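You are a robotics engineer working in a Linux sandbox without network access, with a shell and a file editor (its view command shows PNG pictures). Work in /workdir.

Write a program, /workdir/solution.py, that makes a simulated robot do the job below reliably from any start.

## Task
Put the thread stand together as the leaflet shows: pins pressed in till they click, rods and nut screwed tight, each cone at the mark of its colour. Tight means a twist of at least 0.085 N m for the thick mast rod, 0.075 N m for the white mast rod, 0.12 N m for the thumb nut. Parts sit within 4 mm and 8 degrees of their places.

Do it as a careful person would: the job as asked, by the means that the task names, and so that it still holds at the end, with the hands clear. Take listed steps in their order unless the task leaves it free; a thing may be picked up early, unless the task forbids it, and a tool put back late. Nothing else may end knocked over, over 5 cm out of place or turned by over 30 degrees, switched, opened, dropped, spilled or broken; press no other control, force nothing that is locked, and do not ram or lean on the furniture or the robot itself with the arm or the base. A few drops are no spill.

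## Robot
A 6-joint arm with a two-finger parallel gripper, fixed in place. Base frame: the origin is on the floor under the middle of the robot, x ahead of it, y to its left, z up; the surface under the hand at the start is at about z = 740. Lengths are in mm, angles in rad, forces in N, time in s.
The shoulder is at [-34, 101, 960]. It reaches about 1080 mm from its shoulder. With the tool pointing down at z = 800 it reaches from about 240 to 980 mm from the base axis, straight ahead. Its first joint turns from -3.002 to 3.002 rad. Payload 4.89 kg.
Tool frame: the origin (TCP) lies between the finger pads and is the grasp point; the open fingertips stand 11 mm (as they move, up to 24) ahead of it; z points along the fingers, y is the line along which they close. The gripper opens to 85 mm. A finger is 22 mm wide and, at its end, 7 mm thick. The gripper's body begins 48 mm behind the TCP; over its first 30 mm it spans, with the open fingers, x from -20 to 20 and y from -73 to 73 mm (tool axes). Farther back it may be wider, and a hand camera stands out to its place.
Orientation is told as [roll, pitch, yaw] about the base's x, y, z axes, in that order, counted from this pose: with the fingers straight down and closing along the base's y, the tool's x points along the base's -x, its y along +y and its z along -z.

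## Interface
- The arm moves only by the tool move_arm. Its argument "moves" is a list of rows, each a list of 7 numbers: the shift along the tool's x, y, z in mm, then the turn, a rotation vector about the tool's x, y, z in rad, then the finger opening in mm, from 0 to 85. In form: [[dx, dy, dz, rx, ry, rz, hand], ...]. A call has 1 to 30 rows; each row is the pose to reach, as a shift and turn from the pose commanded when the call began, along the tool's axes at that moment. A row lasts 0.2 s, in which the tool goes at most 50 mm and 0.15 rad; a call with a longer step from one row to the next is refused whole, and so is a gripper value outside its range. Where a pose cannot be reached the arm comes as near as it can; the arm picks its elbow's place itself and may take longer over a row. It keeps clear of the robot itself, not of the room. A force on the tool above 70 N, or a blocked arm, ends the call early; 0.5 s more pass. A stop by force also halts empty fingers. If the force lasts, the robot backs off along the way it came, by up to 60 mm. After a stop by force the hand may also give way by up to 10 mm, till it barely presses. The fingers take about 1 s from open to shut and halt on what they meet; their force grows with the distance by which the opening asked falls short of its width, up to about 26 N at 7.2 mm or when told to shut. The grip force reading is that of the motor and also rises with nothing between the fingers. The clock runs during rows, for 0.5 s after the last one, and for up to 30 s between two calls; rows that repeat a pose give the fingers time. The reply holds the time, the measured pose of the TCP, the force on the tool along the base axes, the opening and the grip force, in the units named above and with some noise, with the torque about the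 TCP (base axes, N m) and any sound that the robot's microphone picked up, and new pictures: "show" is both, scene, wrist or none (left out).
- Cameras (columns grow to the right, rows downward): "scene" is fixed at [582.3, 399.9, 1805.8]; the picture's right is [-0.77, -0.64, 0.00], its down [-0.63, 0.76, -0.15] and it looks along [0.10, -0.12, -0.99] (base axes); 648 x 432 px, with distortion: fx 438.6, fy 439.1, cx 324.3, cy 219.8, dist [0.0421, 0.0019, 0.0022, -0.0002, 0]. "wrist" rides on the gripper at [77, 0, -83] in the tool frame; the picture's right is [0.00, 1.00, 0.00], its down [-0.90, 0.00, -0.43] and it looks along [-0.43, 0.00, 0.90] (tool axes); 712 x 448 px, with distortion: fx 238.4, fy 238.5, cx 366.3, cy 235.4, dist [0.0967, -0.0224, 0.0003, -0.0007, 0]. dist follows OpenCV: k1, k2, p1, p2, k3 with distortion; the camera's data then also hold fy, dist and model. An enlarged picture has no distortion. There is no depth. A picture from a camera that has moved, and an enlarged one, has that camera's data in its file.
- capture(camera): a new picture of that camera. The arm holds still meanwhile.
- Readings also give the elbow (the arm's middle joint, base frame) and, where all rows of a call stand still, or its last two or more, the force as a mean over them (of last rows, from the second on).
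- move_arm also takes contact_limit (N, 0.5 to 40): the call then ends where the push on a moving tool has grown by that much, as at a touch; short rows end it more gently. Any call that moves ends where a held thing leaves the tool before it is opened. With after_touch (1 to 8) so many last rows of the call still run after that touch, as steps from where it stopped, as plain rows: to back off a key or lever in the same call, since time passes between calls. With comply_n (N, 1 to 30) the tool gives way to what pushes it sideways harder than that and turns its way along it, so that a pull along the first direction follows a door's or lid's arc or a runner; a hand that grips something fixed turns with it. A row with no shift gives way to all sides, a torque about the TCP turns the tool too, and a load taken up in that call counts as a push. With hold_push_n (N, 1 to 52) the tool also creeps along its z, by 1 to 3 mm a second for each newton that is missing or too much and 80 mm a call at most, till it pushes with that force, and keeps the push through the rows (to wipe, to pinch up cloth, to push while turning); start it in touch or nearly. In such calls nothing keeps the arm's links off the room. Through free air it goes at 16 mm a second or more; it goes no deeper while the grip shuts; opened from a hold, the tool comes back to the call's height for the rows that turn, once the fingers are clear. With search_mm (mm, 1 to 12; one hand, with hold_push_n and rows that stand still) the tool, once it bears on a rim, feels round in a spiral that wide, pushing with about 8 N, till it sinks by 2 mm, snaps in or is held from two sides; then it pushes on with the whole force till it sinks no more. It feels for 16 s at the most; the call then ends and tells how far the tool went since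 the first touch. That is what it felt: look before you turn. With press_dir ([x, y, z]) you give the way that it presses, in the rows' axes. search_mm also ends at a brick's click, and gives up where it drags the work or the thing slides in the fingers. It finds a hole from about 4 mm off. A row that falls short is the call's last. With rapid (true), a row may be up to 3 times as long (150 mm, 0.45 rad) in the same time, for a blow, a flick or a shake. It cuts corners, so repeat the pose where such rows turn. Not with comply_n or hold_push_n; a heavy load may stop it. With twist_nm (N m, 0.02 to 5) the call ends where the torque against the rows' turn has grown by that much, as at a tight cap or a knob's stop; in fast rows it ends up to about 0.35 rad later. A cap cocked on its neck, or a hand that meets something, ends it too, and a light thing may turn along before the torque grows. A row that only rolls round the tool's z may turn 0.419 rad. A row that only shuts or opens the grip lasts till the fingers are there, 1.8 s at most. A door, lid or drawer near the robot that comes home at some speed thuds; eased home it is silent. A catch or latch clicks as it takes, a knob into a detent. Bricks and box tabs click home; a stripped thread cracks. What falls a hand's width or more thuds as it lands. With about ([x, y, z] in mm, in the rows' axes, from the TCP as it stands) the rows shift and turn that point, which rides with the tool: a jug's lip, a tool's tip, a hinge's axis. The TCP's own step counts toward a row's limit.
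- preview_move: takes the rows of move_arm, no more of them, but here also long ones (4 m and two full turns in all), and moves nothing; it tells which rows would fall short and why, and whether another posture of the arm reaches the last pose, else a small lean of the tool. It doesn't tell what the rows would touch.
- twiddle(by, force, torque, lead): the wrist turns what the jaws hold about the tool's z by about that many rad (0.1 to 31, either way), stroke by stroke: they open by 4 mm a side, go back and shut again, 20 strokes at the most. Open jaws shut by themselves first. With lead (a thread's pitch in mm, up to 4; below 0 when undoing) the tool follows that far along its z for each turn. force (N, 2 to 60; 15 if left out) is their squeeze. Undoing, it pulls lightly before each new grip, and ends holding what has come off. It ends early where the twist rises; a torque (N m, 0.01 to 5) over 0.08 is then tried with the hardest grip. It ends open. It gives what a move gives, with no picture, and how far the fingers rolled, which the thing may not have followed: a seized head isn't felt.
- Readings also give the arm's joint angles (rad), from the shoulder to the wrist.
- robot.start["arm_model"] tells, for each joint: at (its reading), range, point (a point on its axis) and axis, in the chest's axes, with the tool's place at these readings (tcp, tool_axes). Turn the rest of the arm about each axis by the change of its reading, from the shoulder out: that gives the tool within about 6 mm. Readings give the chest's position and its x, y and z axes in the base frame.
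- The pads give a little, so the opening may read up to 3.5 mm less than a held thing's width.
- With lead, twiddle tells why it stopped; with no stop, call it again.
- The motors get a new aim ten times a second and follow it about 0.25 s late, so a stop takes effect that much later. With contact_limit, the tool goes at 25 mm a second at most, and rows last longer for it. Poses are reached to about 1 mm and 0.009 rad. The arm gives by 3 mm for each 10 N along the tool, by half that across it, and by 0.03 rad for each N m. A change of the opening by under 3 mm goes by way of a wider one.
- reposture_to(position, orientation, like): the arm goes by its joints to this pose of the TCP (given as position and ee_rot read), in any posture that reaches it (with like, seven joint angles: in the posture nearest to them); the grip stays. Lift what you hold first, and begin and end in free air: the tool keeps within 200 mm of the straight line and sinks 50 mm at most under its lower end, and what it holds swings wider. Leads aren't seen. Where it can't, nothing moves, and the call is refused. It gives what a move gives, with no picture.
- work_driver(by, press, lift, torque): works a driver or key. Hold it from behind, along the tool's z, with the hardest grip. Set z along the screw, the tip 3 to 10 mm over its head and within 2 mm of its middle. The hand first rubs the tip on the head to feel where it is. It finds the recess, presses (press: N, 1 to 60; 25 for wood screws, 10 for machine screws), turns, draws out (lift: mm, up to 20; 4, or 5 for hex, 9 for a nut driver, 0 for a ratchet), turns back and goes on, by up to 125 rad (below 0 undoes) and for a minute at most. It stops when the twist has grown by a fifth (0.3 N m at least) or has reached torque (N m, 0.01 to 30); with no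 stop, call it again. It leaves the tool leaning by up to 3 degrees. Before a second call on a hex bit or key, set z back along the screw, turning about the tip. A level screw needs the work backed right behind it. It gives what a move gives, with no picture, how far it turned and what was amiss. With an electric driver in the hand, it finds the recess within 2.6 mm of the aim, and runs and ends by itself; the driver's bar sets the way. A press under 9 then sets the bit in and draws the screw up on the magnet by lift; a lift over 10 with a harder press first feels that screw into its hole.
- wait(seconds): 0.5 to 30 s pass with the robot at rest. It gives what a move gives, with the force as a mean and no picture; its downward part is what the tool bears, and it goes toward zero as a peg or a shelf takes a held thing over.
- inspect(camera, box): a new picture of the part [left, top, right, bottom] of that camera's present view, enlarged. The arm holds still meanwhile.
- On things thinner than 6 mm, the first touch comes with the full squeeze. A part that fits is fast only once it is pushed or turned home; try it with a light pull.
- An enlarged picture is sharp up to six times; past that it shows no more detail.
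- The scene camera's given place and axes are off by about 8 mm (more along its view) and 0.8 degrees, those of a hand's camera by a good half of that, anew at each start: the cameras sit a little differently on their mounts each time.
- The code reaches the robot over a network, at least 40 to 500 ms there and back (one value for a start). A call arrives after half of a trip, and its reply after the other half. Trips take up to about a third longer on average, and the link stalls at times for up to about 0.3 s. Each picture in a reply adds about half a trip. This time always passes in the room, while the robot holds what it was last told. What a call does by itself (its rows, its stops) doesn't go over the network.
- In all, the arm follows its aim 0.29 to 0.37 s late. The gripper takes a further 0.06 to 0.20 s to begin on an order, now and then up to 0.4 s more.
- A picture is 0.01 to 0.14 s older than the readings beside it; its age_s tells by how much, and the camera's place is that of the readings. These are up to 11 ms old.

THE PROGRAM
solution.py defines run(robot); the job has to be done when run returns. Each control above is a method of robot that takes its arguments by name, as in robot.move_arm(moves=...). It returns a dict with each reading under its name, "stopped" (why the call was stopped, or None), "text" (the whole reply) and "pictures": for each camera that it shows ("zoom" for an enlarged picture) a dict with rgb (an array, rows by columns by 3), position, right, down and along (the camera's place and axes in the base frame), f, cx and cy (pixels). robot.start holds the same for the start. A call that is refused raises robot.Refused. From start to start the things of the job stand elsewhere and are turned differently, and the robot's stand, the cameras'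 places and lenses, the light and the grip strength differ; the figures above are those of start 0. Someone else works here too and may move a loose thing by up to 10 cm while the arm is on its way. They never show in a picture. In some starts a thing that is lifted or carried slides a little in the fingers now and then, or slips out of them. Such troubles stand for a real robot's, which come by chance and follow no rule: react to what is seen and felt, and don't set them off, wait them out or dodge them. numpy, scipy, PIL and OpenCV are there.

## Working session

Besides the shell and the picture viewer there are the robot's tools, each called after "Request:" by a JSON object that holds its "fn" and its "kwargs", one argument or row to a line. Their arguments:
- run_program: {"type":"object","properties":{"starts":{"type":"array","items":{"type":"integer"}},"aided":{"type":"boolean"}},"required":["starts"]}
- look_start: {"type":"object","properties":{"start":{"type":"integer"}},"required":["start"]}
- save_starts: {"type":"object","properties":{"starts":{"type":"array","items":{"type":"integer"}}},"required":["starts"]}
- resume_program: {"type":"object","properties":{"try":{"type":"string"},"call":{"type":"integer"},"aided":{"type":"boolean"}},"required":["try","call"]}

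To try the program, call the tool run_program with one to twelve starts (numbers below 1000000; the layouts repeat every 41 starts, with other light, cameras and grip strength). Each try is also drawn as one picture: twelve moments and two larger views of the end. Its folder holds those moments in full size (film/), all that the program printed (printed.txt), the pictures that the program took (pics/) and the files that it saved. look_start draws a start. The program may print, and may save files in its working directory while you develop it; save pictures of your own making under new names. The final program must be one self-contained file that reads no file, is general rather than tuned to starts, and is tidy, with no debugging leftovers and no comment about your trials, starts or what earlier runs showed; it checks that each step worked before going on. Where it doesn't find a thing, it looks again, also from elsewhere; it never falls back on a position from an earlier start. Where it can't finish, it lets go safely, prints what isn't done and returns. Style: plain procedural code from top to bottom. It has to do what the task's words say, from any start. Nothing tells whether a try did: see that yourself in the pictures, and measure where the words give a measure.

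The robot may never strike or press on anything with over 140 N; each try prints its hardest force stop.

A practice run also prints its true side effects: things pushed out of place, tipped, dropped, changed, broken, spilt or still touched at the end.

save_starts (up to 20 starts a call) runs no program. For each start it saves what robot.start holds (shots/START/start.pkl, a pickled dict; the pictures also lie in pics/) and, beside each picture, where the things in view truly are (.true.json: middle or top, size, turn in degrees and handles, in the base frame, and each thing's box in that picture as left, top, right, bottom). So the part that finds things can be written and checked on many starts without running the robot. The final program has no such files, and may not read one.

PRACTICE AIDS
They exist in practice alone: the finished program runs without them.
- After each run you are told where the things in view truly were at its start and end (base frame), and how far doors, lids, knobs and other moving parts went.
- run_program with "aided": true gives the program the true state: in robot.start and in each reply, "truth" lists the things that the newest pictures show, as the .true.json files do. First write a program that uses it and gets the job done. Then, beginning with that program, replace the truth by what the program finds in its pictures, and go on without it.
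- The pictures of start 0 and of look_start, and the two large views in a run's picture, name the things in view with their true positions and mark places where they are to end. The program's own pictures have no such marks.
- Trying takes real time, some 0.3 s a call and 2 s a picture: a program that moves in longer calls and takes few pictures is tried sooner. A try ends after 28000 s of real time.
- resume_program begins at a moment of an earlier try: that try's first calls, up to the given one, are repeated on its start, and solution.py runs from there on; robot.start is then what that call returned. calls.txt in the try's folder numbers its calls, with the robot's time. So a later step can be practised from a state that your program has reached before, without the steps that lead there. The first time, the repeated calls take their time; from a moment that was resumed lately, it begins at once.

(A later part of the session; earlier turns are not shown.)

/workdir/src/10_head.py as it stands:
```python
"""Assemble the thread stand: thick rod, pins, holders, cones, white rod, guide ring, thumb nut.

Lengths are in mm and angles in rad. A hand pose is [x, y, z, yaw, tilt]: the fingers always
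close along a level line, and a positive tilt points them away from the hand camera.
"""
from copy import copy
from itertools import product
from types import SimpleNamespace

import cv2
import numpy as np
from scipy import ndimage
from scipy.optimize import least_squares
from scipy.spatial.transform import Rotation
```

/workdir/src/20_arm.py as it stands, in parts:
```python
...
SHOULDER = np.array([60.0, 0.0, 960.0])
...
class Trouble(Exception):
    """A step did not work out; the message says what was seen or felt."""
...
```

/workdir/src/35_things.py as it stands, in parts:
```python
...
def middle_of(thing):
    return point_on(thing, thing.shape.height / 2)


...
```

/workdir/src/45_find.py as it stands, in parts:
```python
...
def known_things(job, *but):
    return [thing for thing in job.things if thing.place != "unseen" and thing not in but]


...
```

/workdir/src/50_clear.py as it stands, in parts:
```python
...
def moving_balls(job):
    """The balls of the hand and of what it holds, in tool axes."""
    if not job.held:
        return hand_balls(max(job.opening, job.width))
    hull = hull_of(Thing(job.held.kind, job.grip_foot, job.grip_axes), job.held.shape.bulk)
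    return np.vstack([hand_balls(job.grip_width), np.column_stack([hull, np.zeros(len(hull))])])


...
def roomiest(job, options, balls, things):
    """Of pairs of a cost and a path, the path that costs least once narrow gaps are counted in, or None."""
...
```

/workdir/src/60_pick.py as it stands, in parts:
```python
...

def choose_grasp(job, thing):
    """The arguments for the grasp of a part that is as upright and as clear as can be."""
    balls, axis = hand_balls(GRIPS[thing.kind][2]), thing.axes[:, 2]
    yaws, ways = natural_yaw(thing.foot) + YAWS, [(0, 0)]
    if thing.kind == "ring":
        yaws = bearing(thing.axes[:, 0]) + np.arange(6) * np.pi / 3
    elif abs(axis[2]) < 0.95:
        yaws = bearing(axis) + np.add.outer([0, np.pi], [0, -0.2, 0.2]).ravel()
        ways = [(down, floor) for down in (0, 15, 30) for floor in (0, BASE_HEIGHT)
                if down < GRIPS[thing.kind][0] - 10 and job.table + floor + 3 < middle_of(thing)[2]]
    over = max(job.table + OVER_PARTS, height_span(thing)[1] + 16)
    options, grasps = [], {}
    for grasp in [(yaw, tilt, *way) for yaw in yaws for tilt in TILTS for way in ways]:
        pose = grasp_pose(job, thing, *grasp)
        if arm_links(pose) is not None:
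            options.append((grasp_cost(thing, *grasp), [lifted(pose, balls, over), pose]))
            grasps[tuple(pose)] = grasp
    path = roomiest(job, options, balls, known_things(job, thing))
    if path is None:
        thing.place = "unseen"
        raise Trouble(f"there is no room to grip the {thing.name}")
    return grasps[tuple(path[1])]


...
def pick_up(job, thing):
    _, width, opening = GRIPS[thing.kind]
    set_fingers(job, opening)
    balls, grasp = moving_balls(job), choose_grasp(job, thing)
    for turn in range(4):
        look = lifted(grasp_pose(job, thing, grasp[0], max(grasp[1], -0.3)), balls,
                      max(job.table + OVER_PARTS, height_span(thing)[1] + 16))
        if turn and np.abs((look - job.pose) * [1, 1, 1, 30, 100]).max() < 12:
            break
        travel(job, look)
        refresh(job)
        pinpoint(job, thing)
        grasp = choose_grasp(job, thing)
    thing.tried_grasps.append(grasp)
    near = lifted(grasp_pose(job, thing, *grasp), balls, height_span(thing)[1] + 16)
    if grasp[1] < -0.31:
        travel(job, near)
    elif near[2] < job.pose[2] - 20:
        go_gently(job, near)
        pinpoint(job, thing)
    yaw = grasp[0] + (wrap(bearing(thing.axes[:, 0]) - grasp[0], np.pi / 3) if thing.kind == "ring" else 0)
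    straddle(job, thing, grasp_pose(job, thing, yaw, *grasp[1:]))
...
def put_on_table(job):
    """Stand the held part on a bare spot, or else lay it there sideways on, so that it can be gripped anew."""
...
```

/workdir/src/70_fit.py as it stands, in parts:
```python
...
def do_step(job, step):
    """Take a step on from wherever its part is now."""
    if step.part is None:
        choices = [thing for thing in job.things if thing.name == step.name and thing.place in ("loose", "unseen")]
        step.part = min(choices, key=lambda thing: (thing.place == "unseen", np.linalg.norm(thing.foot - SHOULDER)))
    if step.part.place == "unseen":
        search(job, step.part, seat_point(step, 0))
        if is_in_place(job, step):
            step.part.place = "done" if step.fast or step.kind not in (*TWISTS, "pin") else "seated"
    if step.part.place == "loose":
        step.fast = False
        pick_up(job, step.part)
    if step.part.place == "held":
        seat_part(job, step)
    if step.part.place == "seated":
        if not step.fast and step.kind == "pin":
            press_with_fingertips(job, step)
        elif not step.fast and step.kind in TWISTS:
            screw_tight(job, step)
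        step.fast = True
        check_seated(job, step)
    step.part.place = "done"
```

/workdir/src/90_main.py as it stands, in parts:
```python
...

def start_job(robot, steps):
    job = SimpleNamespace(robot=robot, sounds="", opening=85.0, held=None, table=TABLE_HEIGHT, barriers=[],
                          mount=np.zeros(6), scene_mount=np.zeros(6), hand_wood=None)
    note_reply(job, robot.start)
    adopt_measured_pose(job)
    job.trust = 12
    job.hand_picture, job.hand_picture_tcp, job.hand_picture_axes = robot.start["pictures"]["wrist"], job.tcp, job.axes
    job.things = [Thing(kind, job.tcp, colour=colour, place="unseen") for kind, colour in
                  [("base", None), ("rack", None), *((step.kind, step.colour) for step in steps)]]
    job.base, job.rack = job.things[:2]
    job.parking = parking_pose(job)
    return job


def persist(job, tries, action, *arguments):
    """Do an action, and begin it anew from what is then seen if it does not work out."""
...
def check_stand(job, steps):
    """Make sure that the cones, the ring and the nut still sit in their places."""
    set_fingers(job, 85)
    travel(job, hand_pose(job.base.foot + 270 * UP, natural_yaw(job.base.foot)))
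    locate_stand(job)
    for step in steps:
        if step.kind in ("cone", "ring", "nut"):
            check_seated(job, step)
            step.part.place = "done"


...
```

View /workdir/tmp/a.png

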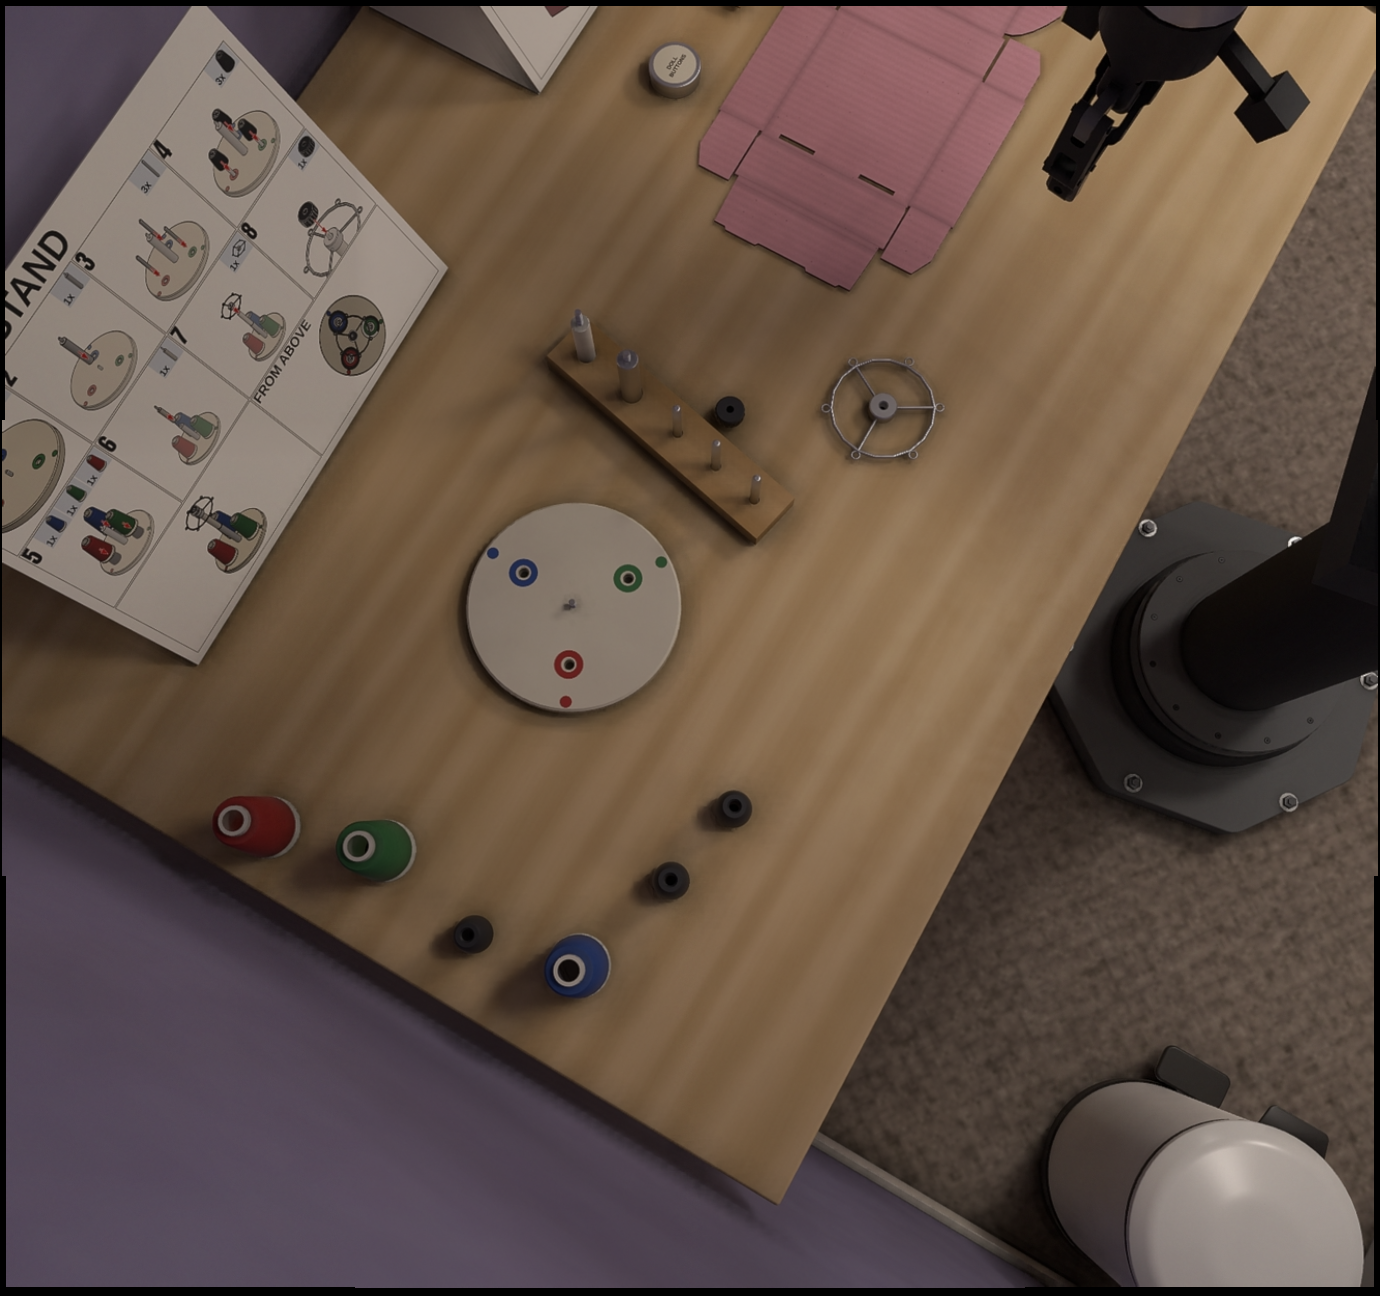

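```bash
cd /workdir && ls shots | head -50; python3 - <<'EOF'
import json,glob,numpy as np
for s in range(20):
    fs=glob.glob(f'/workdir/shots/{s}/**/*scene*.true.json',recursive=True)
    if not fs: print(s,'none'); continue
    d=json.load(open(fs[0]))
    if s==0: print(str(d)[:800])
    break
EOF
```

```text
0
1
10
11
12
13
14
15
16
17
18
19
2
3
4
5
6
7
8
9
{'time_s': 0.0, 'things': [{'name': 'thread stand base', 'centre': [722.0, 266.0, 754.0], 'size': [184.0, 184.0, 28.0], 'yaw': -109.0, 'tilt': 0, 'foot_top_z': [740.0, 768.0], 'box': [277, 170, 352, 244]}, {'name': 'cone holder', 'centre': [556.0, 348.0, 758.0], 'size': [32.0, 32.0, 36.0], 'yaw': 118.0, 'tilt': 0, 'foot_top_z': [740.0, 776.0], 'box': [340, 270, 352, 283]}, {'name': 'red thread cone', 'centre': [768.0, 544.0, 782.0], 'size': [50.0, 52.0, 85.0], 'yaw': 131.0, 'tilt': 0, 'foot_top_z': [740.0, 825.0], 'box': [209, 273, 236, 295]}, {'name': 'cone holder', 'centre': [651.0, 464.0, 758.0], 'size': [32.0, 32.0, 36.0], 'yaw': -66.0, 'tilt': 0, 'foot_top_z': [740.0, 776.0], 'box': [278, 283, 291, 296]}, {'name': 'green thread cone', 'centre': [897.0, 390.0, 782.0], 'size': [50.0, 52
```

```bash
cd /workdir && python3 - <<'EOF'
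import json,glob,numpy as np,pickle
for s in range(20):
    fs=glob.glob(f'/workdir/shots/{s}/**/*scene*.true.json',recursive=True)
    d=json.load(open(fs[0])); st=pickle.load(open(f'shots/{s}/start.pkl','rb'))
    r=[(round(np.hypot(t['centre'][0]-60,t['centre'][1])),t['name']) for t in d['things'] if any(k in t['name'] for k in('cone','pin','rod','nut','ring','stand base'))]
    r.sort(reverse=True)
    b=[x for x in r if 'base' in x[1]]
    print(s,np.round(st['chest position']),b[0][0],[(a,n.replace('thread ','')) for a,n in r[:4]],r[-1])
print(st['arm_model'])
EOF
```

```text
0 [ -0.  -0. 960.] 713 [(923, 'green cone'), (904, 'cone holder'), (893, 'red cone'), (808, 'thumb nut')] (487, 'thread guide ring')
1 [  0.   0. 960.] 686 [(983, 'green cone'), (949, 'red cone'), (860, 'cone holder'), (860, 'blue cone')] (451, 'thread guide ring')
2 [  0.   0. 960.] 688 [(1006, 'red cone'), (895, 'green cone'), (821, 'blue cone'), (746, 'white mast rod')] (380, 'thread guide ring')
3 [ -0.   0. 960.] 743 [(1061, 'green cone'), (942, 'red cone'), (931, 'cone holder'), (834, 'cone holder')] (479, 'thread guide ring')
4 [  0.   0. 960.] 720 [(998, 'cone holder'), (899, 'red cone'), (884, 'green cone'), (832, 'cone holder')] (447, 'thread guide ring')
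5 [ -0.   0. 960.] 715 [(1028, 'cone holder'), (1005, 'cone holder'), (942, 'red cone'), (885, 'green cone')] (457, 'thread guide ring')
6 [  0.   0. 960.] 474 [(919, 'cone holder'), (834, 'white mast rod'), (832, 'red cone'), (801, 'cone holder')] (474, 'thread stand base')
7 [ -0.   0. 960.] 639 [(977, 'red cone'), (859, 'green cone'), (810, 'cone holder'), (782, 'cone holder')] (311, 'thread guide ring')
8 [  0.  -0. 960.] 557 [(914, 'cone holder'), (851, 'thumb nut'), (840, 'green cone'), (837, 'cone holder')] (465, 'thread guide ring')
9 [  0.   0. 960.] 758 [(1004, 'green cone'), (986, 'cone holder'), (914, 'cone holder'), (875, 'red cone')] (499, 'thread guide ring')
10 [  0.   0. 960.] 729 [(974, 'green cone'), (922, 'cone holder'), (893, 'red cone'), (818, 'thumb nut')] (427, 'thread guide ring')
11 [  0.  -0. 960.] 666 [(928, 'green cone'), (833, 'cone holder'), (819, 'cone holder'), (791, 'white mast rod')] (376, 'thread guide ring')
12 [ -0.   0. 960.] 697 [(997, 'green cone'), (858, 'red cone'), (842, 'blue cone'), (711, 'white mast rod')] (436, 'thread guide ring')
13 [  0.   0. 960.] 791 [(1078, 'red cone'), (991, 'green cone'), (943, 'cone holder'), (876, 'blue cone')] (517, 'thread guide ring')
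14 [ -0.  -0. 960.] 631 [(889, 'cone holder'), (832, 'cone holder'), (822, 'green cone'), (778, 'thumb nut')] (430, 'thread guide ring')
15 [  0.   0. 960.] 639 [(926, 'green cone'), (867, 'cone holder'), (840, 'red cone'), (809, 'cone holder')] (369, 'thread guide ring')
16 [  0.   0. 960.] 641 [(899, 'green cone'), (862, 'red cone'), (814, 'cone holder'), (792, 'cone holder')] (458, 'thread guide ring')
17 [ -0.  -0. 960.] 720 [(1054, 'green cone'), (957, 'red cone'), (952, 'cone holder'), (889, 'cone holder')] (460, 'thread guide ring')
18 [ -0.  -0. 960.] 720 [(995, 'red cone'), (947, 'cone holder'), (897, 'green cone'), (790, 'cone holder')] (446, 'thread guide ring')
19 [ -0.  -0. 960.] 672 [(951, 'cone holder'), (949, 'red cone'), (892, 'cone holder'), (870, 'green cone')] (403, 'thread guide ring')
{'at': [1.32942, 0.3077, 0.0, 1.59436, 1.90206, 1.5708, 1.32942], 'range': [[-2.96706, 2.96706], [-1.65806, 1.95477], [0.0, 0.0], [0.03491, 2.86234], [-1.15192, 4.76475], [-2.96706, 2.96706], [-3.05433, 3.05433]], 'point': [[60.0, 0.0, 0.0], [-74.0, 33.0, 0.0], [-74.0, 33.0, 0.0], [84.0, 126.6, 405.0], [172.6, 486.6, 277.6], [49.3, 517.0, 277.6], [73.2, 614.1, 177.6]], 'axis': [[0.0, 0.0, 1.0], [-0.971, 0.2391, 0.0], [0.0, 0.0, 0.0], [-0.971, 0.2391, 0.0], [0.971, -0.2391, 0.0], [-0.2391, -0.971, -0.0001], [0.0, 0.0001, -1.0]], 'slides': [False, False, False, False, False, False, False], 'tcp': [73.2, 614.1, 35.6], 'tool_axes': [[-1.0, 0.0, 0.0], [0.0, 1.0, 0.0001], [0.0, 0.0001, -1.0]]}
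```

```bash
cd /workdir && cat dev/trace.py && cat summ.py
```

```text
# ======== development tracing
import time as _time, pickle as _pickle, traceback as _tb
np.set_printoptions(precision=1, suppress=True, linewidth=200)
_LOG=open('trace.txt','w'); _S={'n':0,'depth':0,'truth':None,'job':None,'pic':0}
def _log(*a):
    _LOG.write(f"[{_S['n']}] "+'  '*_S['depth']+' '.join(str(x) for x in a)+'\n'); _LOG.flush()
_KIND={'thread stand base':'base','cone holder':'holder','thread guide ring':'ring','spool pin':'pin','thick mast rod':'thick rod','white mast rod':'white rod','thumb nut':'nut','pin block':'rack'}
def _name(t): return _KIND.get(t['name'],t['name'].replace('thread ',''))
def _true(th):
    if not _S['truth']: return ''
    mid=point_on(th,th.shape.height/2)
    c=[(np.linalg.norm(np.array(t['centre'])-mid),i) for i,t in enumerate(_S['truth']) if _name(t)==th.name]
    if not c: return 'true:-'
    t=_S['truth'][min(c)[1]]
    return f"true-est={np.array(t['centre'])-mid} ttilt={t.get('tilt')} tyaw={t.get('yaw')}"
def _fmt(x):
    if isinstance(x,Thing): return f"<{x.name} {x.place} {x.foot} lean{np.degrees(np.arccos(np.clip(x.axes[2,2],-1,1))):.1f}>"
    if isinstance(x,np.ndarray) and x.shape==(5,): return f"{x[:3]}/{x[3]:.2f}/{x[4]:.2f}"
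    if isinstance(x,(list,tuple)): return '['+' '.join(_fmt(y) for y in x[:4])+']'
    if isinstance(x,SimpleNamespace): return getattr(x,'name','')
    if isinstance(x,float): return f"{x:.3f}"
    return str(x)[:60]
class _Robot:
    def __init__(s,r): s.r=r; s.start=r.start; s.Refused=r.Refused
    def __getattr__(s,k):
        f=getattr(s.r,k)
        def g(**kw):
            _S['n']+=1; r=f(**kw)
            if r.get('pictures'):
                _S['pic']+=1
                if 'truth' in r: _S['truth']=r['truth']
            else:
                std=('time_s','position','ee_rot','wrist_force','ft_torque','gripper_width','grasp_force','joint angles','elbow','chest','joints allow','stopped','mean force')
                extra=[l[:110] for l in r['text'].split('\n') if not l.startswith(std)]
                o={a:b for a,b in kw.items() if a!='moves'}
                _log(f". {k[:4]} {len(kw.get('moves',[]))} {o or ''} t={r['time_s']} p={r['position']} F={r.get('mean force',r['wrist_force'])} Tz={r['ft_torque'][2]} w={r['gripper_width']} {str(r['stopped'] or '')[:110]} {extra or ''}")
            return r
        return g
def _wrap(name):
    f=globals()[name]
    def g(*a,**k):
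        _log('>',name,*[_fmt(x) for x in a[1:]]); _S['depth']+=1; t=_time.time()
        try: r=f(*a,**k)
        except Trouble as e:
            _S['depth']-=1; _log('!',name,e)
            if 'slipped out' in str(e) and not hasattr(e,'seen'):
                e.seen=1; job=a[0]; job.robot.wait(seconds=3); job.robot.capture(camera='wrist'); w=_S['truth'] or []; job.robot.capture(camera='scene')
                _log('DROP',str(e),'tcp',job.tcp,'base',job.base.foot,{(t['name'],*t['centre'],t.get('tilt')) for t in w+(_S['truth'] or []) if _name(t) in str(e)})
            raise
        _S['depth']-=1
        if r is not None or _time.time()-t>20: _log('<',name,_fmt(r),f"{_time.time()-t:.0f}s")
        return r
    globals()[name]=g
for _n in 'get_bearings calibrate_hand_camera search refresh travel choose_grasp pick_up let_go put_on_table choose_seating touch_down slide_down feel_into_place holds_against_pull press_held_pin start_thread come_over screw_tight seat_part check_seated do_step locate_stand mean_twist press_with_fingertips gauge_grip follow_chamfer examine new_spots check_stand'.split():
    if _n in globals(): _wrap(_n)
_confirm,_fit_things,_note_sighting=confirm,fit_things,note_sighting
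def fit_things(*a,**k):
    q=_fit_things(*a,**k); _S['q']=q; return q
def confirm(job,view,things,*a,**k):
    f0=things[0].foot.copy(); ok=_confirm(job,view,things,*a,**k)
    _log('confirm' if ok else 'UNCONFIRMED','pic',_S['pic'],_fmt(things[0]),f"q={_S['q']:.2f} moved={things[0].foot-f0}",_true(things[0]))
    return ok
def note_sighting(job,seen):
    if any(t.name==seen.name and t.place=='unseen' for t in job.things): _log('SIGHTED',_fmt(seen),_true(seen))
    _note_sighting(job,seen)
_measure_grip,_fit_held,_locate_rim=measure_grip,fit_held,locate_rim
def fit_held(view,thing,slide):
    r=_fit_held(view,thing,slide)
    if slide is None: _S['view']=view; _S['fits']=[]
    _S['fits'].append(round(r[0],2)); return r
def measure_grip(job,**k):
    th=job.held; before=copy(th); ok=_measure_grip(job,**k); view=_S['view']
    c=sorted([t for t in _S['truth'] or [] if _name(t)==th.name],key=lambda t:np.linalg.norm(np.array(t['centre'])-middle_of(th)))
    _log('INHAND' if ok else 'INHAND-UNSEEN','pic',_S['pic'],th.name,'q0',_S['fits'][0],'q',max(_S['fits']),'moved',(middle_of(th)-middle_of(before))@job.axes,'lean %.1f'%np.degrees(np.arccos(min(1,th.axes[2,2]))),
         *(('true-est',(np.array(c[0]['centre'])-middle_of(th))@job.axes,'tilt',c[0]['tilt']) if c else ()))
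    _pickle.dump(dict(pic=view.given,whole={'f':view.native_focal},mount=job.mount,hand=view.hand,thing=vars(before),truth=c[:1],others=[vars(t) for t in known_things(job,th)]),open(f"grip{_S['pic']:03d}.pkl",'wb'))
    return ok
def locate_rim(job,step):
    p=_locate_rim(job,step)
    if step.support is not job.base: _log('RIM pic',_S['pic'],f"q={_S['q']:.2f}",'seen-model',p-seat_point(step,SEATS[step.kind][0]),'model',_true(step.support))
    return p
_run=run
def run(robot):
    try: _run(_Robot(robot))
    except Exception: _log(_tb.format_exc()); raise

_best_posture,_settle,_new_spots2,_examine2=best_posture,settle,new_spots,examine
def best_posture(views,thing,others,places):
    q,t=_best_posture(views,thing,others,places); _S['views']=views
    _pickle.dump(dict(views=[(v.given,v.hand) for v in views],mount=_S['job'].mount,wood=_S['job'].hand_wood,whole={'f':views[0].native_focal},things=[vars(o) for o in others],places=list(places),thing=vars(t),truth=_S['truth']),open(f"exam{_S['pic']:03d}.pkl",'wb'))
    _log('POSTURE pic',_S['pic'],f"q={q:.2f}",_fmt(t),len(places),_true(t)); return q,t
def examine(job,thing,spot,slope):
    _S['job']=job; ok=_examine2(job,thing,spot,slope)
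    _log('NOTE',f"found(lean{np.degrees(np.arccos(np.clip(thing.axes[2,2],-1,1))):.0f} {_true(thing).split('tyaw')[0]})" if ok else 'no'); return ok
def new_spots(job,view):
    r=_new_spots2(job,view); im=view.rgb[...,::-1].copy()
    for p in r: cv2.circle(im,np.int32(project(view,p)).tolist(),25,(0,255,255),1)
    cv2.imwrite(f"spots{_S['pic']:03d}.png",im); _log('NOTE',len(r),'spots'); return r
"""summ.py RUN [startS] [-a]: one line for each step that was not plain"""
import sys,glob,re
pat=f"runs/{sys.argv[1]}_"+(sys.argv[2] if len(sys.argv)>2 and sys.argv[2][0]=='s' else '*')
def num(s): return [float(x) for x in re.findall(r'-?\d+\.?\d*',s)]
for d in sorted(glob.glob(pat),key=lambda x:int(x.split('start')[1])):
    print('==',d[5:]); cur=None; out=[]
    for l in open(d+'/trace.txt'):
        m=re.match(r'\[(\d+)\] +(.*)',l)
        if not m: out.append(['TB '+l.rstrip()[:150],True]); continue
        n,t=m.groups()
        if t.startswith('> do_step'): cur=[f"{n} {t[10:]}:",False]; out.append(cur); touches=0
        if cur is None:
            if t.startswith('!'): out.append([f"{n} {t[:100]}",True])
            continue
        if t.startswith('< touch_down'): cur[0]+=f" {num(t)[0]:.1f}"; touches+=1; cur[1]|=touches>2
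        elif t.startswith('INHAND'):
            mv=num(t.split('moved')[1].split('lean')[0]); e=num(t.split('true-est')[1]) if 'true-est' in t else None
            if 'UNSEEN' in t or max(map(abs,mv))>2.5 or (e and max(map(abs,e[:3]))>2):
                cur[0]+=f" [{'UNSEEN ' if 'UNSEEN' in t else ''}p{t.split()[2]} mv{mv[0]},{mv[2]} lean{num(t.split('lean')[1])[0]}"+(f" err{e[0]},{e[2]} tilt{e[3]:.0f}]" if e else ']'); cur[1]=True
        elif t.startswith('RIM') and num(t.split('q=')[1])[0]<0.5: cur[0]+=f" rimq{num(t.split('q=')[1])[0]}"; cur[1]=True
        elif re.match(r'< (start_thread|press_held_pin|slide_down) False',t): cur[0]+='F'; cur[1]=True
        elif t.startswith('> follow_ch'): cur[0]+='c' if float(cur[0].split()[-1])<3.6 else ''
        elif t.startswith('> press_with'): cur[0]+=' tips'; cur[1]=True
        elif t.startswith('> search'): cur[0]+=' search'; cur[1]=True
        elif t.startswith('> put_on'): cur[0]+=f' putdown@{n}'; cur[1]=True
        elif t.startswith('! do_step'): cur[0]+=f" !{n} {t[10:70]}"; cur[1]=True
        elif t.startswith('DROP') or t.startswith('NOTE'): cur[0]+=' '+t[:170]; cur[1]=True
        elif t.startswith('< mean_twist') and '-t' in sys.argv: cur[0]+=f" T{num(t)[0]:.2f}"; cur[1]=True
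    for s,odd in out:
        if odd or '-a' in sys.argv: print('  ',s[:420])
```

```bash
cd /workdir && python3 - <<'EOF'
import re
p='src/60_pick.py'; s=open(p).read()
s=s.replace('''def choose_grasp(job, thing):
    """The arguments for the grasp of a part that is as upright and as clear as can be."""''','''def choose_grasp(job, thing, *ignored):
    """The arguments for the grasp of a part that is as upright and as clear as can be, or None."""''')
s=s.replace('''    path = roomiest(job, options, balls, known_things(job, thing))
    if path is None:
        thing.place = "unseen"
        raise Trouble(f"there is no room to grip the {thing.name}")
    return grasps[tuple(path[1])]
''','''    path = roomiest(job, options, balls, known_things(job, thing, *ignored))
    return path and grasps[tuple(path[1])]


def grasp_or_make_room(job, thing):
    """The grasp for a part. Where there is none, a loose part that is in the way is set aside."""
    grasp = choose_grasp(job, thing)
    if grasp:
        return grasp
    near = sorted((other for other in known_things(job, thing, job.rack) if other.place == "loose"),
                  key=lambda other: np.linalg.norm(middle_of(other) - middle_of(thing)))[:3]
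    for blockers in [*combinations(near, 1), *combinations(near, 2)]:
        for other in blockers if choose_grasp(job, thing, *blockers) else ():
            if choose_grasp(job, other):
                pick_up(job, other)
                put_on_table(job)
                raise Trouble(f"the {other.name} was in the way")
    thing.place = "unseen"
    raise Trouble(f"there is no room to grip the {thing.name}")
''')
s=s.replace("balls, grasp = moving_balls(job), choose_grasp(job, thing)","balls, grasp = moving_balls(job), grasp_or_make_room(job, thing)")
s=s.replace("        grasp = choose_grasp(job, thing)\n    thing.tried","        grasp = grasp_or_make_room(job, thing)\n    thing.tried")
open(p,'w').write(s)
p='src/10_head.py'; s=open(p).read()
s=s.replace("from itertools import product","from itertools import combinations, product"); open(p,'w').write(s)
p='src/70_fit.py'; s=open(p).read()
s=s.replace('''    if step.part is None:
        choices = [thing for thing in job.things if thing.name == step.name and thing.place in ("loose", "unseen")]
        step.part = min(choices, key=lambda thing: (thing.place == "unseen", np.linalg.norm(thing.foot - SHOULDER)))
''','''    if job.held not in (None, step.part):
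        put_on_table(job)
''')
open(p,'w').write(s)
p='src/90_main.py'; s=open(p).read()
s=s.replace('''def start_job(robot, steps):''','''def next_step(job, steps):
    """The next step, with its part and its support. Of parts of one kind, the nearest goes first."""
    waiting = [step for step in steps if step.part is None]
    choices = [(step, thing) for step in waiting for thing in job.things
               if step.kind == waiting[0].kind and thing.name == step.name and thing.place in ("loose", "unseen")]
    step, part = min(choices, key=lambda pair: (pair[1].place == "unseen", np.linalg.norm(pair[1].foot - SHOULDER)))
    step.part, step.support = part, step.after.part if step.after else job.base
    return step


def start_job(robot, steps):''')
s=s.replace('''        for step in steps:
            step.support = step.after.part if step.after else job.base
            persist(job, 10, do_step, step)
''','''        for _ in steps:
            persist(job, 10, do_step, next_step(job, steps))
''')
open(p,'w').write(s)
EOF
sed -i 's/travel choose_grasp pick_up/travel grasp_or_make_room pick_up/' dev/trace.py
./build.sh dev/trace.py; python3 summ.py 022 start8 | sed 's/the //g; s/NOTE //g; s/DROP.*{/{/' | cut -c1-230; python3 summ.py 022 start12 | sed 's/the //g; s/NOTE //g; s/DROP.*{/{/' | cut -c1-230; cat dev/dropper.py
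```

```text
1980 solution.py
== 022_start8
   141 pin: {('spool pin', 544.0, -300.0, 760.0, 90), ('spool pin', 576.0, -286.0, 780. !160 pin slipped out of fingers
   160 pin: search 2 spots found(lean90 true-est=[0.  0.4 0.6] ttilt=90 ) putdown@199 !209 pin has to be gripped anew
   244 pin: {('spool pin', 544.0, -449.0, 764.0, 90), ('spool pin', 604.0, -200.0, 780. !263 pin slipped out of fingers
   263 pin: search 2 spots found(lean90 true-est=[-0.3  0.8  0.5] ttilt=90 ) [p83 mv3.2,1.3 lean9.3 err-2.6,-0.2 tilt180] 1.8 [p84 mv2.4,-0.9 lean0.6 err-4.6,1.2 tilt171] 3.2cF [p86 mv-0.5,0.2 lean1.8 err-4.4,0.6 tilt170] 0.9 1.0c
   390 holder: {('cone holder', 916.0, -320.0, 758.0, 0), ('cone holder', 827.0, -111.0 !411 holder slipped out of fingers
   411 holder: search 3 spots no no no no no no no no !472 holder is nowhere to be seen
   472 holder: search 3 spots no no no no no no no no !541 holder is nowhere to be seen
   541 holder: search 3 spots no no no no no no no no !602 holder is nowhere to be seen
   602 holder: search 3 spots no no no no no no no no !663 holder is nowhere to be seen
   663 holder: search 3 spots no no no no no no no no !724 holder is nowhere to be seen
   724 holder: search 3 spots no no no no no no no no !785 holder is nowhere to be seen
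   785 holder: search 3 spots no no no no no no no no no no !846 holder is nowhere to be seen
   846 holder: search 3 spots no no no no no no no no no !907 holder is nowhere to be seen
   907 holder: search 3 spots no no no no no no no no !968 holder is nowhere to be seen
== 022_start12
   147 pin: {('spool pin', 267.0, 676.0, 780.0, 0), ('spool pin', 396.0, 513.0, 780.0, 0), (' !166 pin slipped out of fingers
   166 pin: search 2 spots found(lean0 true-est=[ 1.1 -1.  -0.2] ttilt=0 ) -0.1 3.2c
   223 pin: {('spool pin', 267.0, 676.0, 780.0, 0), ('spool pin', 333.0, 646.0, 760.0, 90), ( !241 pin slipped out of fingers
   241 pin: search 1 spots found(lean90 true-est=[ 0.5 -0.5  0.2] ttilt=90 ) putdown@279 !289 pin has to be gripped anew
   289 pin: putdown@299 !308 pin has to be gripped anew
   342 holder: {('cone holder', 183.0, 646.0, 754.0, 98), ('cone holder', 119.0, 706.0, 758.0 !363 holder slipped out of fingers
   363 holder: search 2 spots found(lean98 true-est=[ 0.4 -1.2  0.4] ttilt=98 ) putdown@398 !407 holder has to be gripped anew
   407 holder: putdown@417 [p113 mv1.0,1.4 lean1.6 err1.9,4.0 tilt19] !426 holder has to be gripped anew
   522 red cone: {('red thread cone', 255.0, 780.0, 782.0, 0)} !539 red cone slipped out of fingers
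   539 red cone: search 4 spots found(lean0 true-est=[ 1.1 -1.1 -0.5] ttilt=0 ) 14.8
   585 green cone: {('green thread cone', 226.0, 774.0, 762.0, 94)} !601 green cone slipped out of fingers
   601 green cone: search 3 spots found(lean94 true-est=[ 0.6 -0.4  0.1] ttilt=94 ) 14.5
   652 blue cone: {('blue thread cone', 247.0, 753.0, 770.0, 107)} !670 blue cone slipped out of fingers
   670 blue cone: search 3 spots found(lean106 true-est=[ 1.  -0.5 -0.1] ttilt=107 ) putdown@704 !713 blue cone has to be gripped anew
   713 blue cone: rimq0.42 14.7
   737 white rod: {('white mast rod', 298.0, 663.0, 764.0, 90)} !754 white rod slipped out of fingers
   754 white rod: search 3 spots found(lean90 true-est=[ 0.5 -0.6 -0.1] ttilt=90 ) !780 there is no room to grip white rod
   780 white rod: search 3 spots found(lean91 true-est=[ 0.5 -1.   0.4] ttilt=90 ) !806 there is no room to grip white rod
   806 white rod: search 3 spots found(lean90 true-est=[ 0.3 -0.9  0.3] ttilt=90 ) !832 there is no room to grip white rod
   832 white rod: search 3 spots found(lean90 true-est=[ 0.4 -0.9  0.3] ttilt=90 ) !858 there is no room to grip white rod
   858 white rod: search 3 spots found(lean90 true-est=[ 0.7 -0.7 -0.1] ttilt=90 ) !884 there is no room to grip white rod
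   884 white rod: search 3 spots found(lean90 true-est=[ 0.5 -0.9  0.1] ttilt=90 ) !910 there is no room to grip white rod
   910 white rod: search 3 spots found(lean90 true-est=[ 0.3 -1.2  0.4] ttilt=90 ) !936 there is no room to grip white rod
   936 white rod: search 3 spots found(lean90 true-est=[ 0.4 -1.2  0.5] ttilt=90 ) !962 there is no room to grip white rod
   962 white rod: search 3 spots found(lean90 true-est=[ 0.4 -1.   0.3] ttilt=90 ) !988 there is no room to grip white rod


# ======== practice: let each part fall once while it is being carried
_D={'done':set(),'rng':None}
_send_rows=send_rows
def send_rows(job,poses,**options):
    if _D['rng'] is None: _D['rng']=np.random.default_rng(int(abs(job.tcp[0]+job.robot.start['pictures']['scene']['position'][0])*100)+SEED)
    rng=_D['rng']; th=job.held
    if (th and id(th) not in _D['done'] and th.kind in KINDS and not options and len(poses)>5 and height_span(th)[0]>job.table+40):
        _D['done'].add(id(th))
        if rng.random()<CHANCE:
            k=rng.integers(2,len(poses)); poses=[np.array(p) for p in poses[:k]]; keep=job.opening
            job.held=None; _send_rows(job,poses+[poses[-1]]*2)
            if rng.random()<TILTED: _send_rows(job,[poses[-1]+[0,0,3*i,0,0.1*i] for i in (1,2,3,3)])
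            w=job.grip_width+4; a=rng.uniform(-6,6)
            note_reply(job,job.robot.move_arm(moves=[[i*a,0,0,0,0,0,w] for i in (1,2,3,4)])); adopt_measured_pose(job)
            set_fingers(job,0); job.held=th; note_reply(job,job.reply); check_held(job)
            return 'dropped'
    return _send_rows(job,poses,**options)
```

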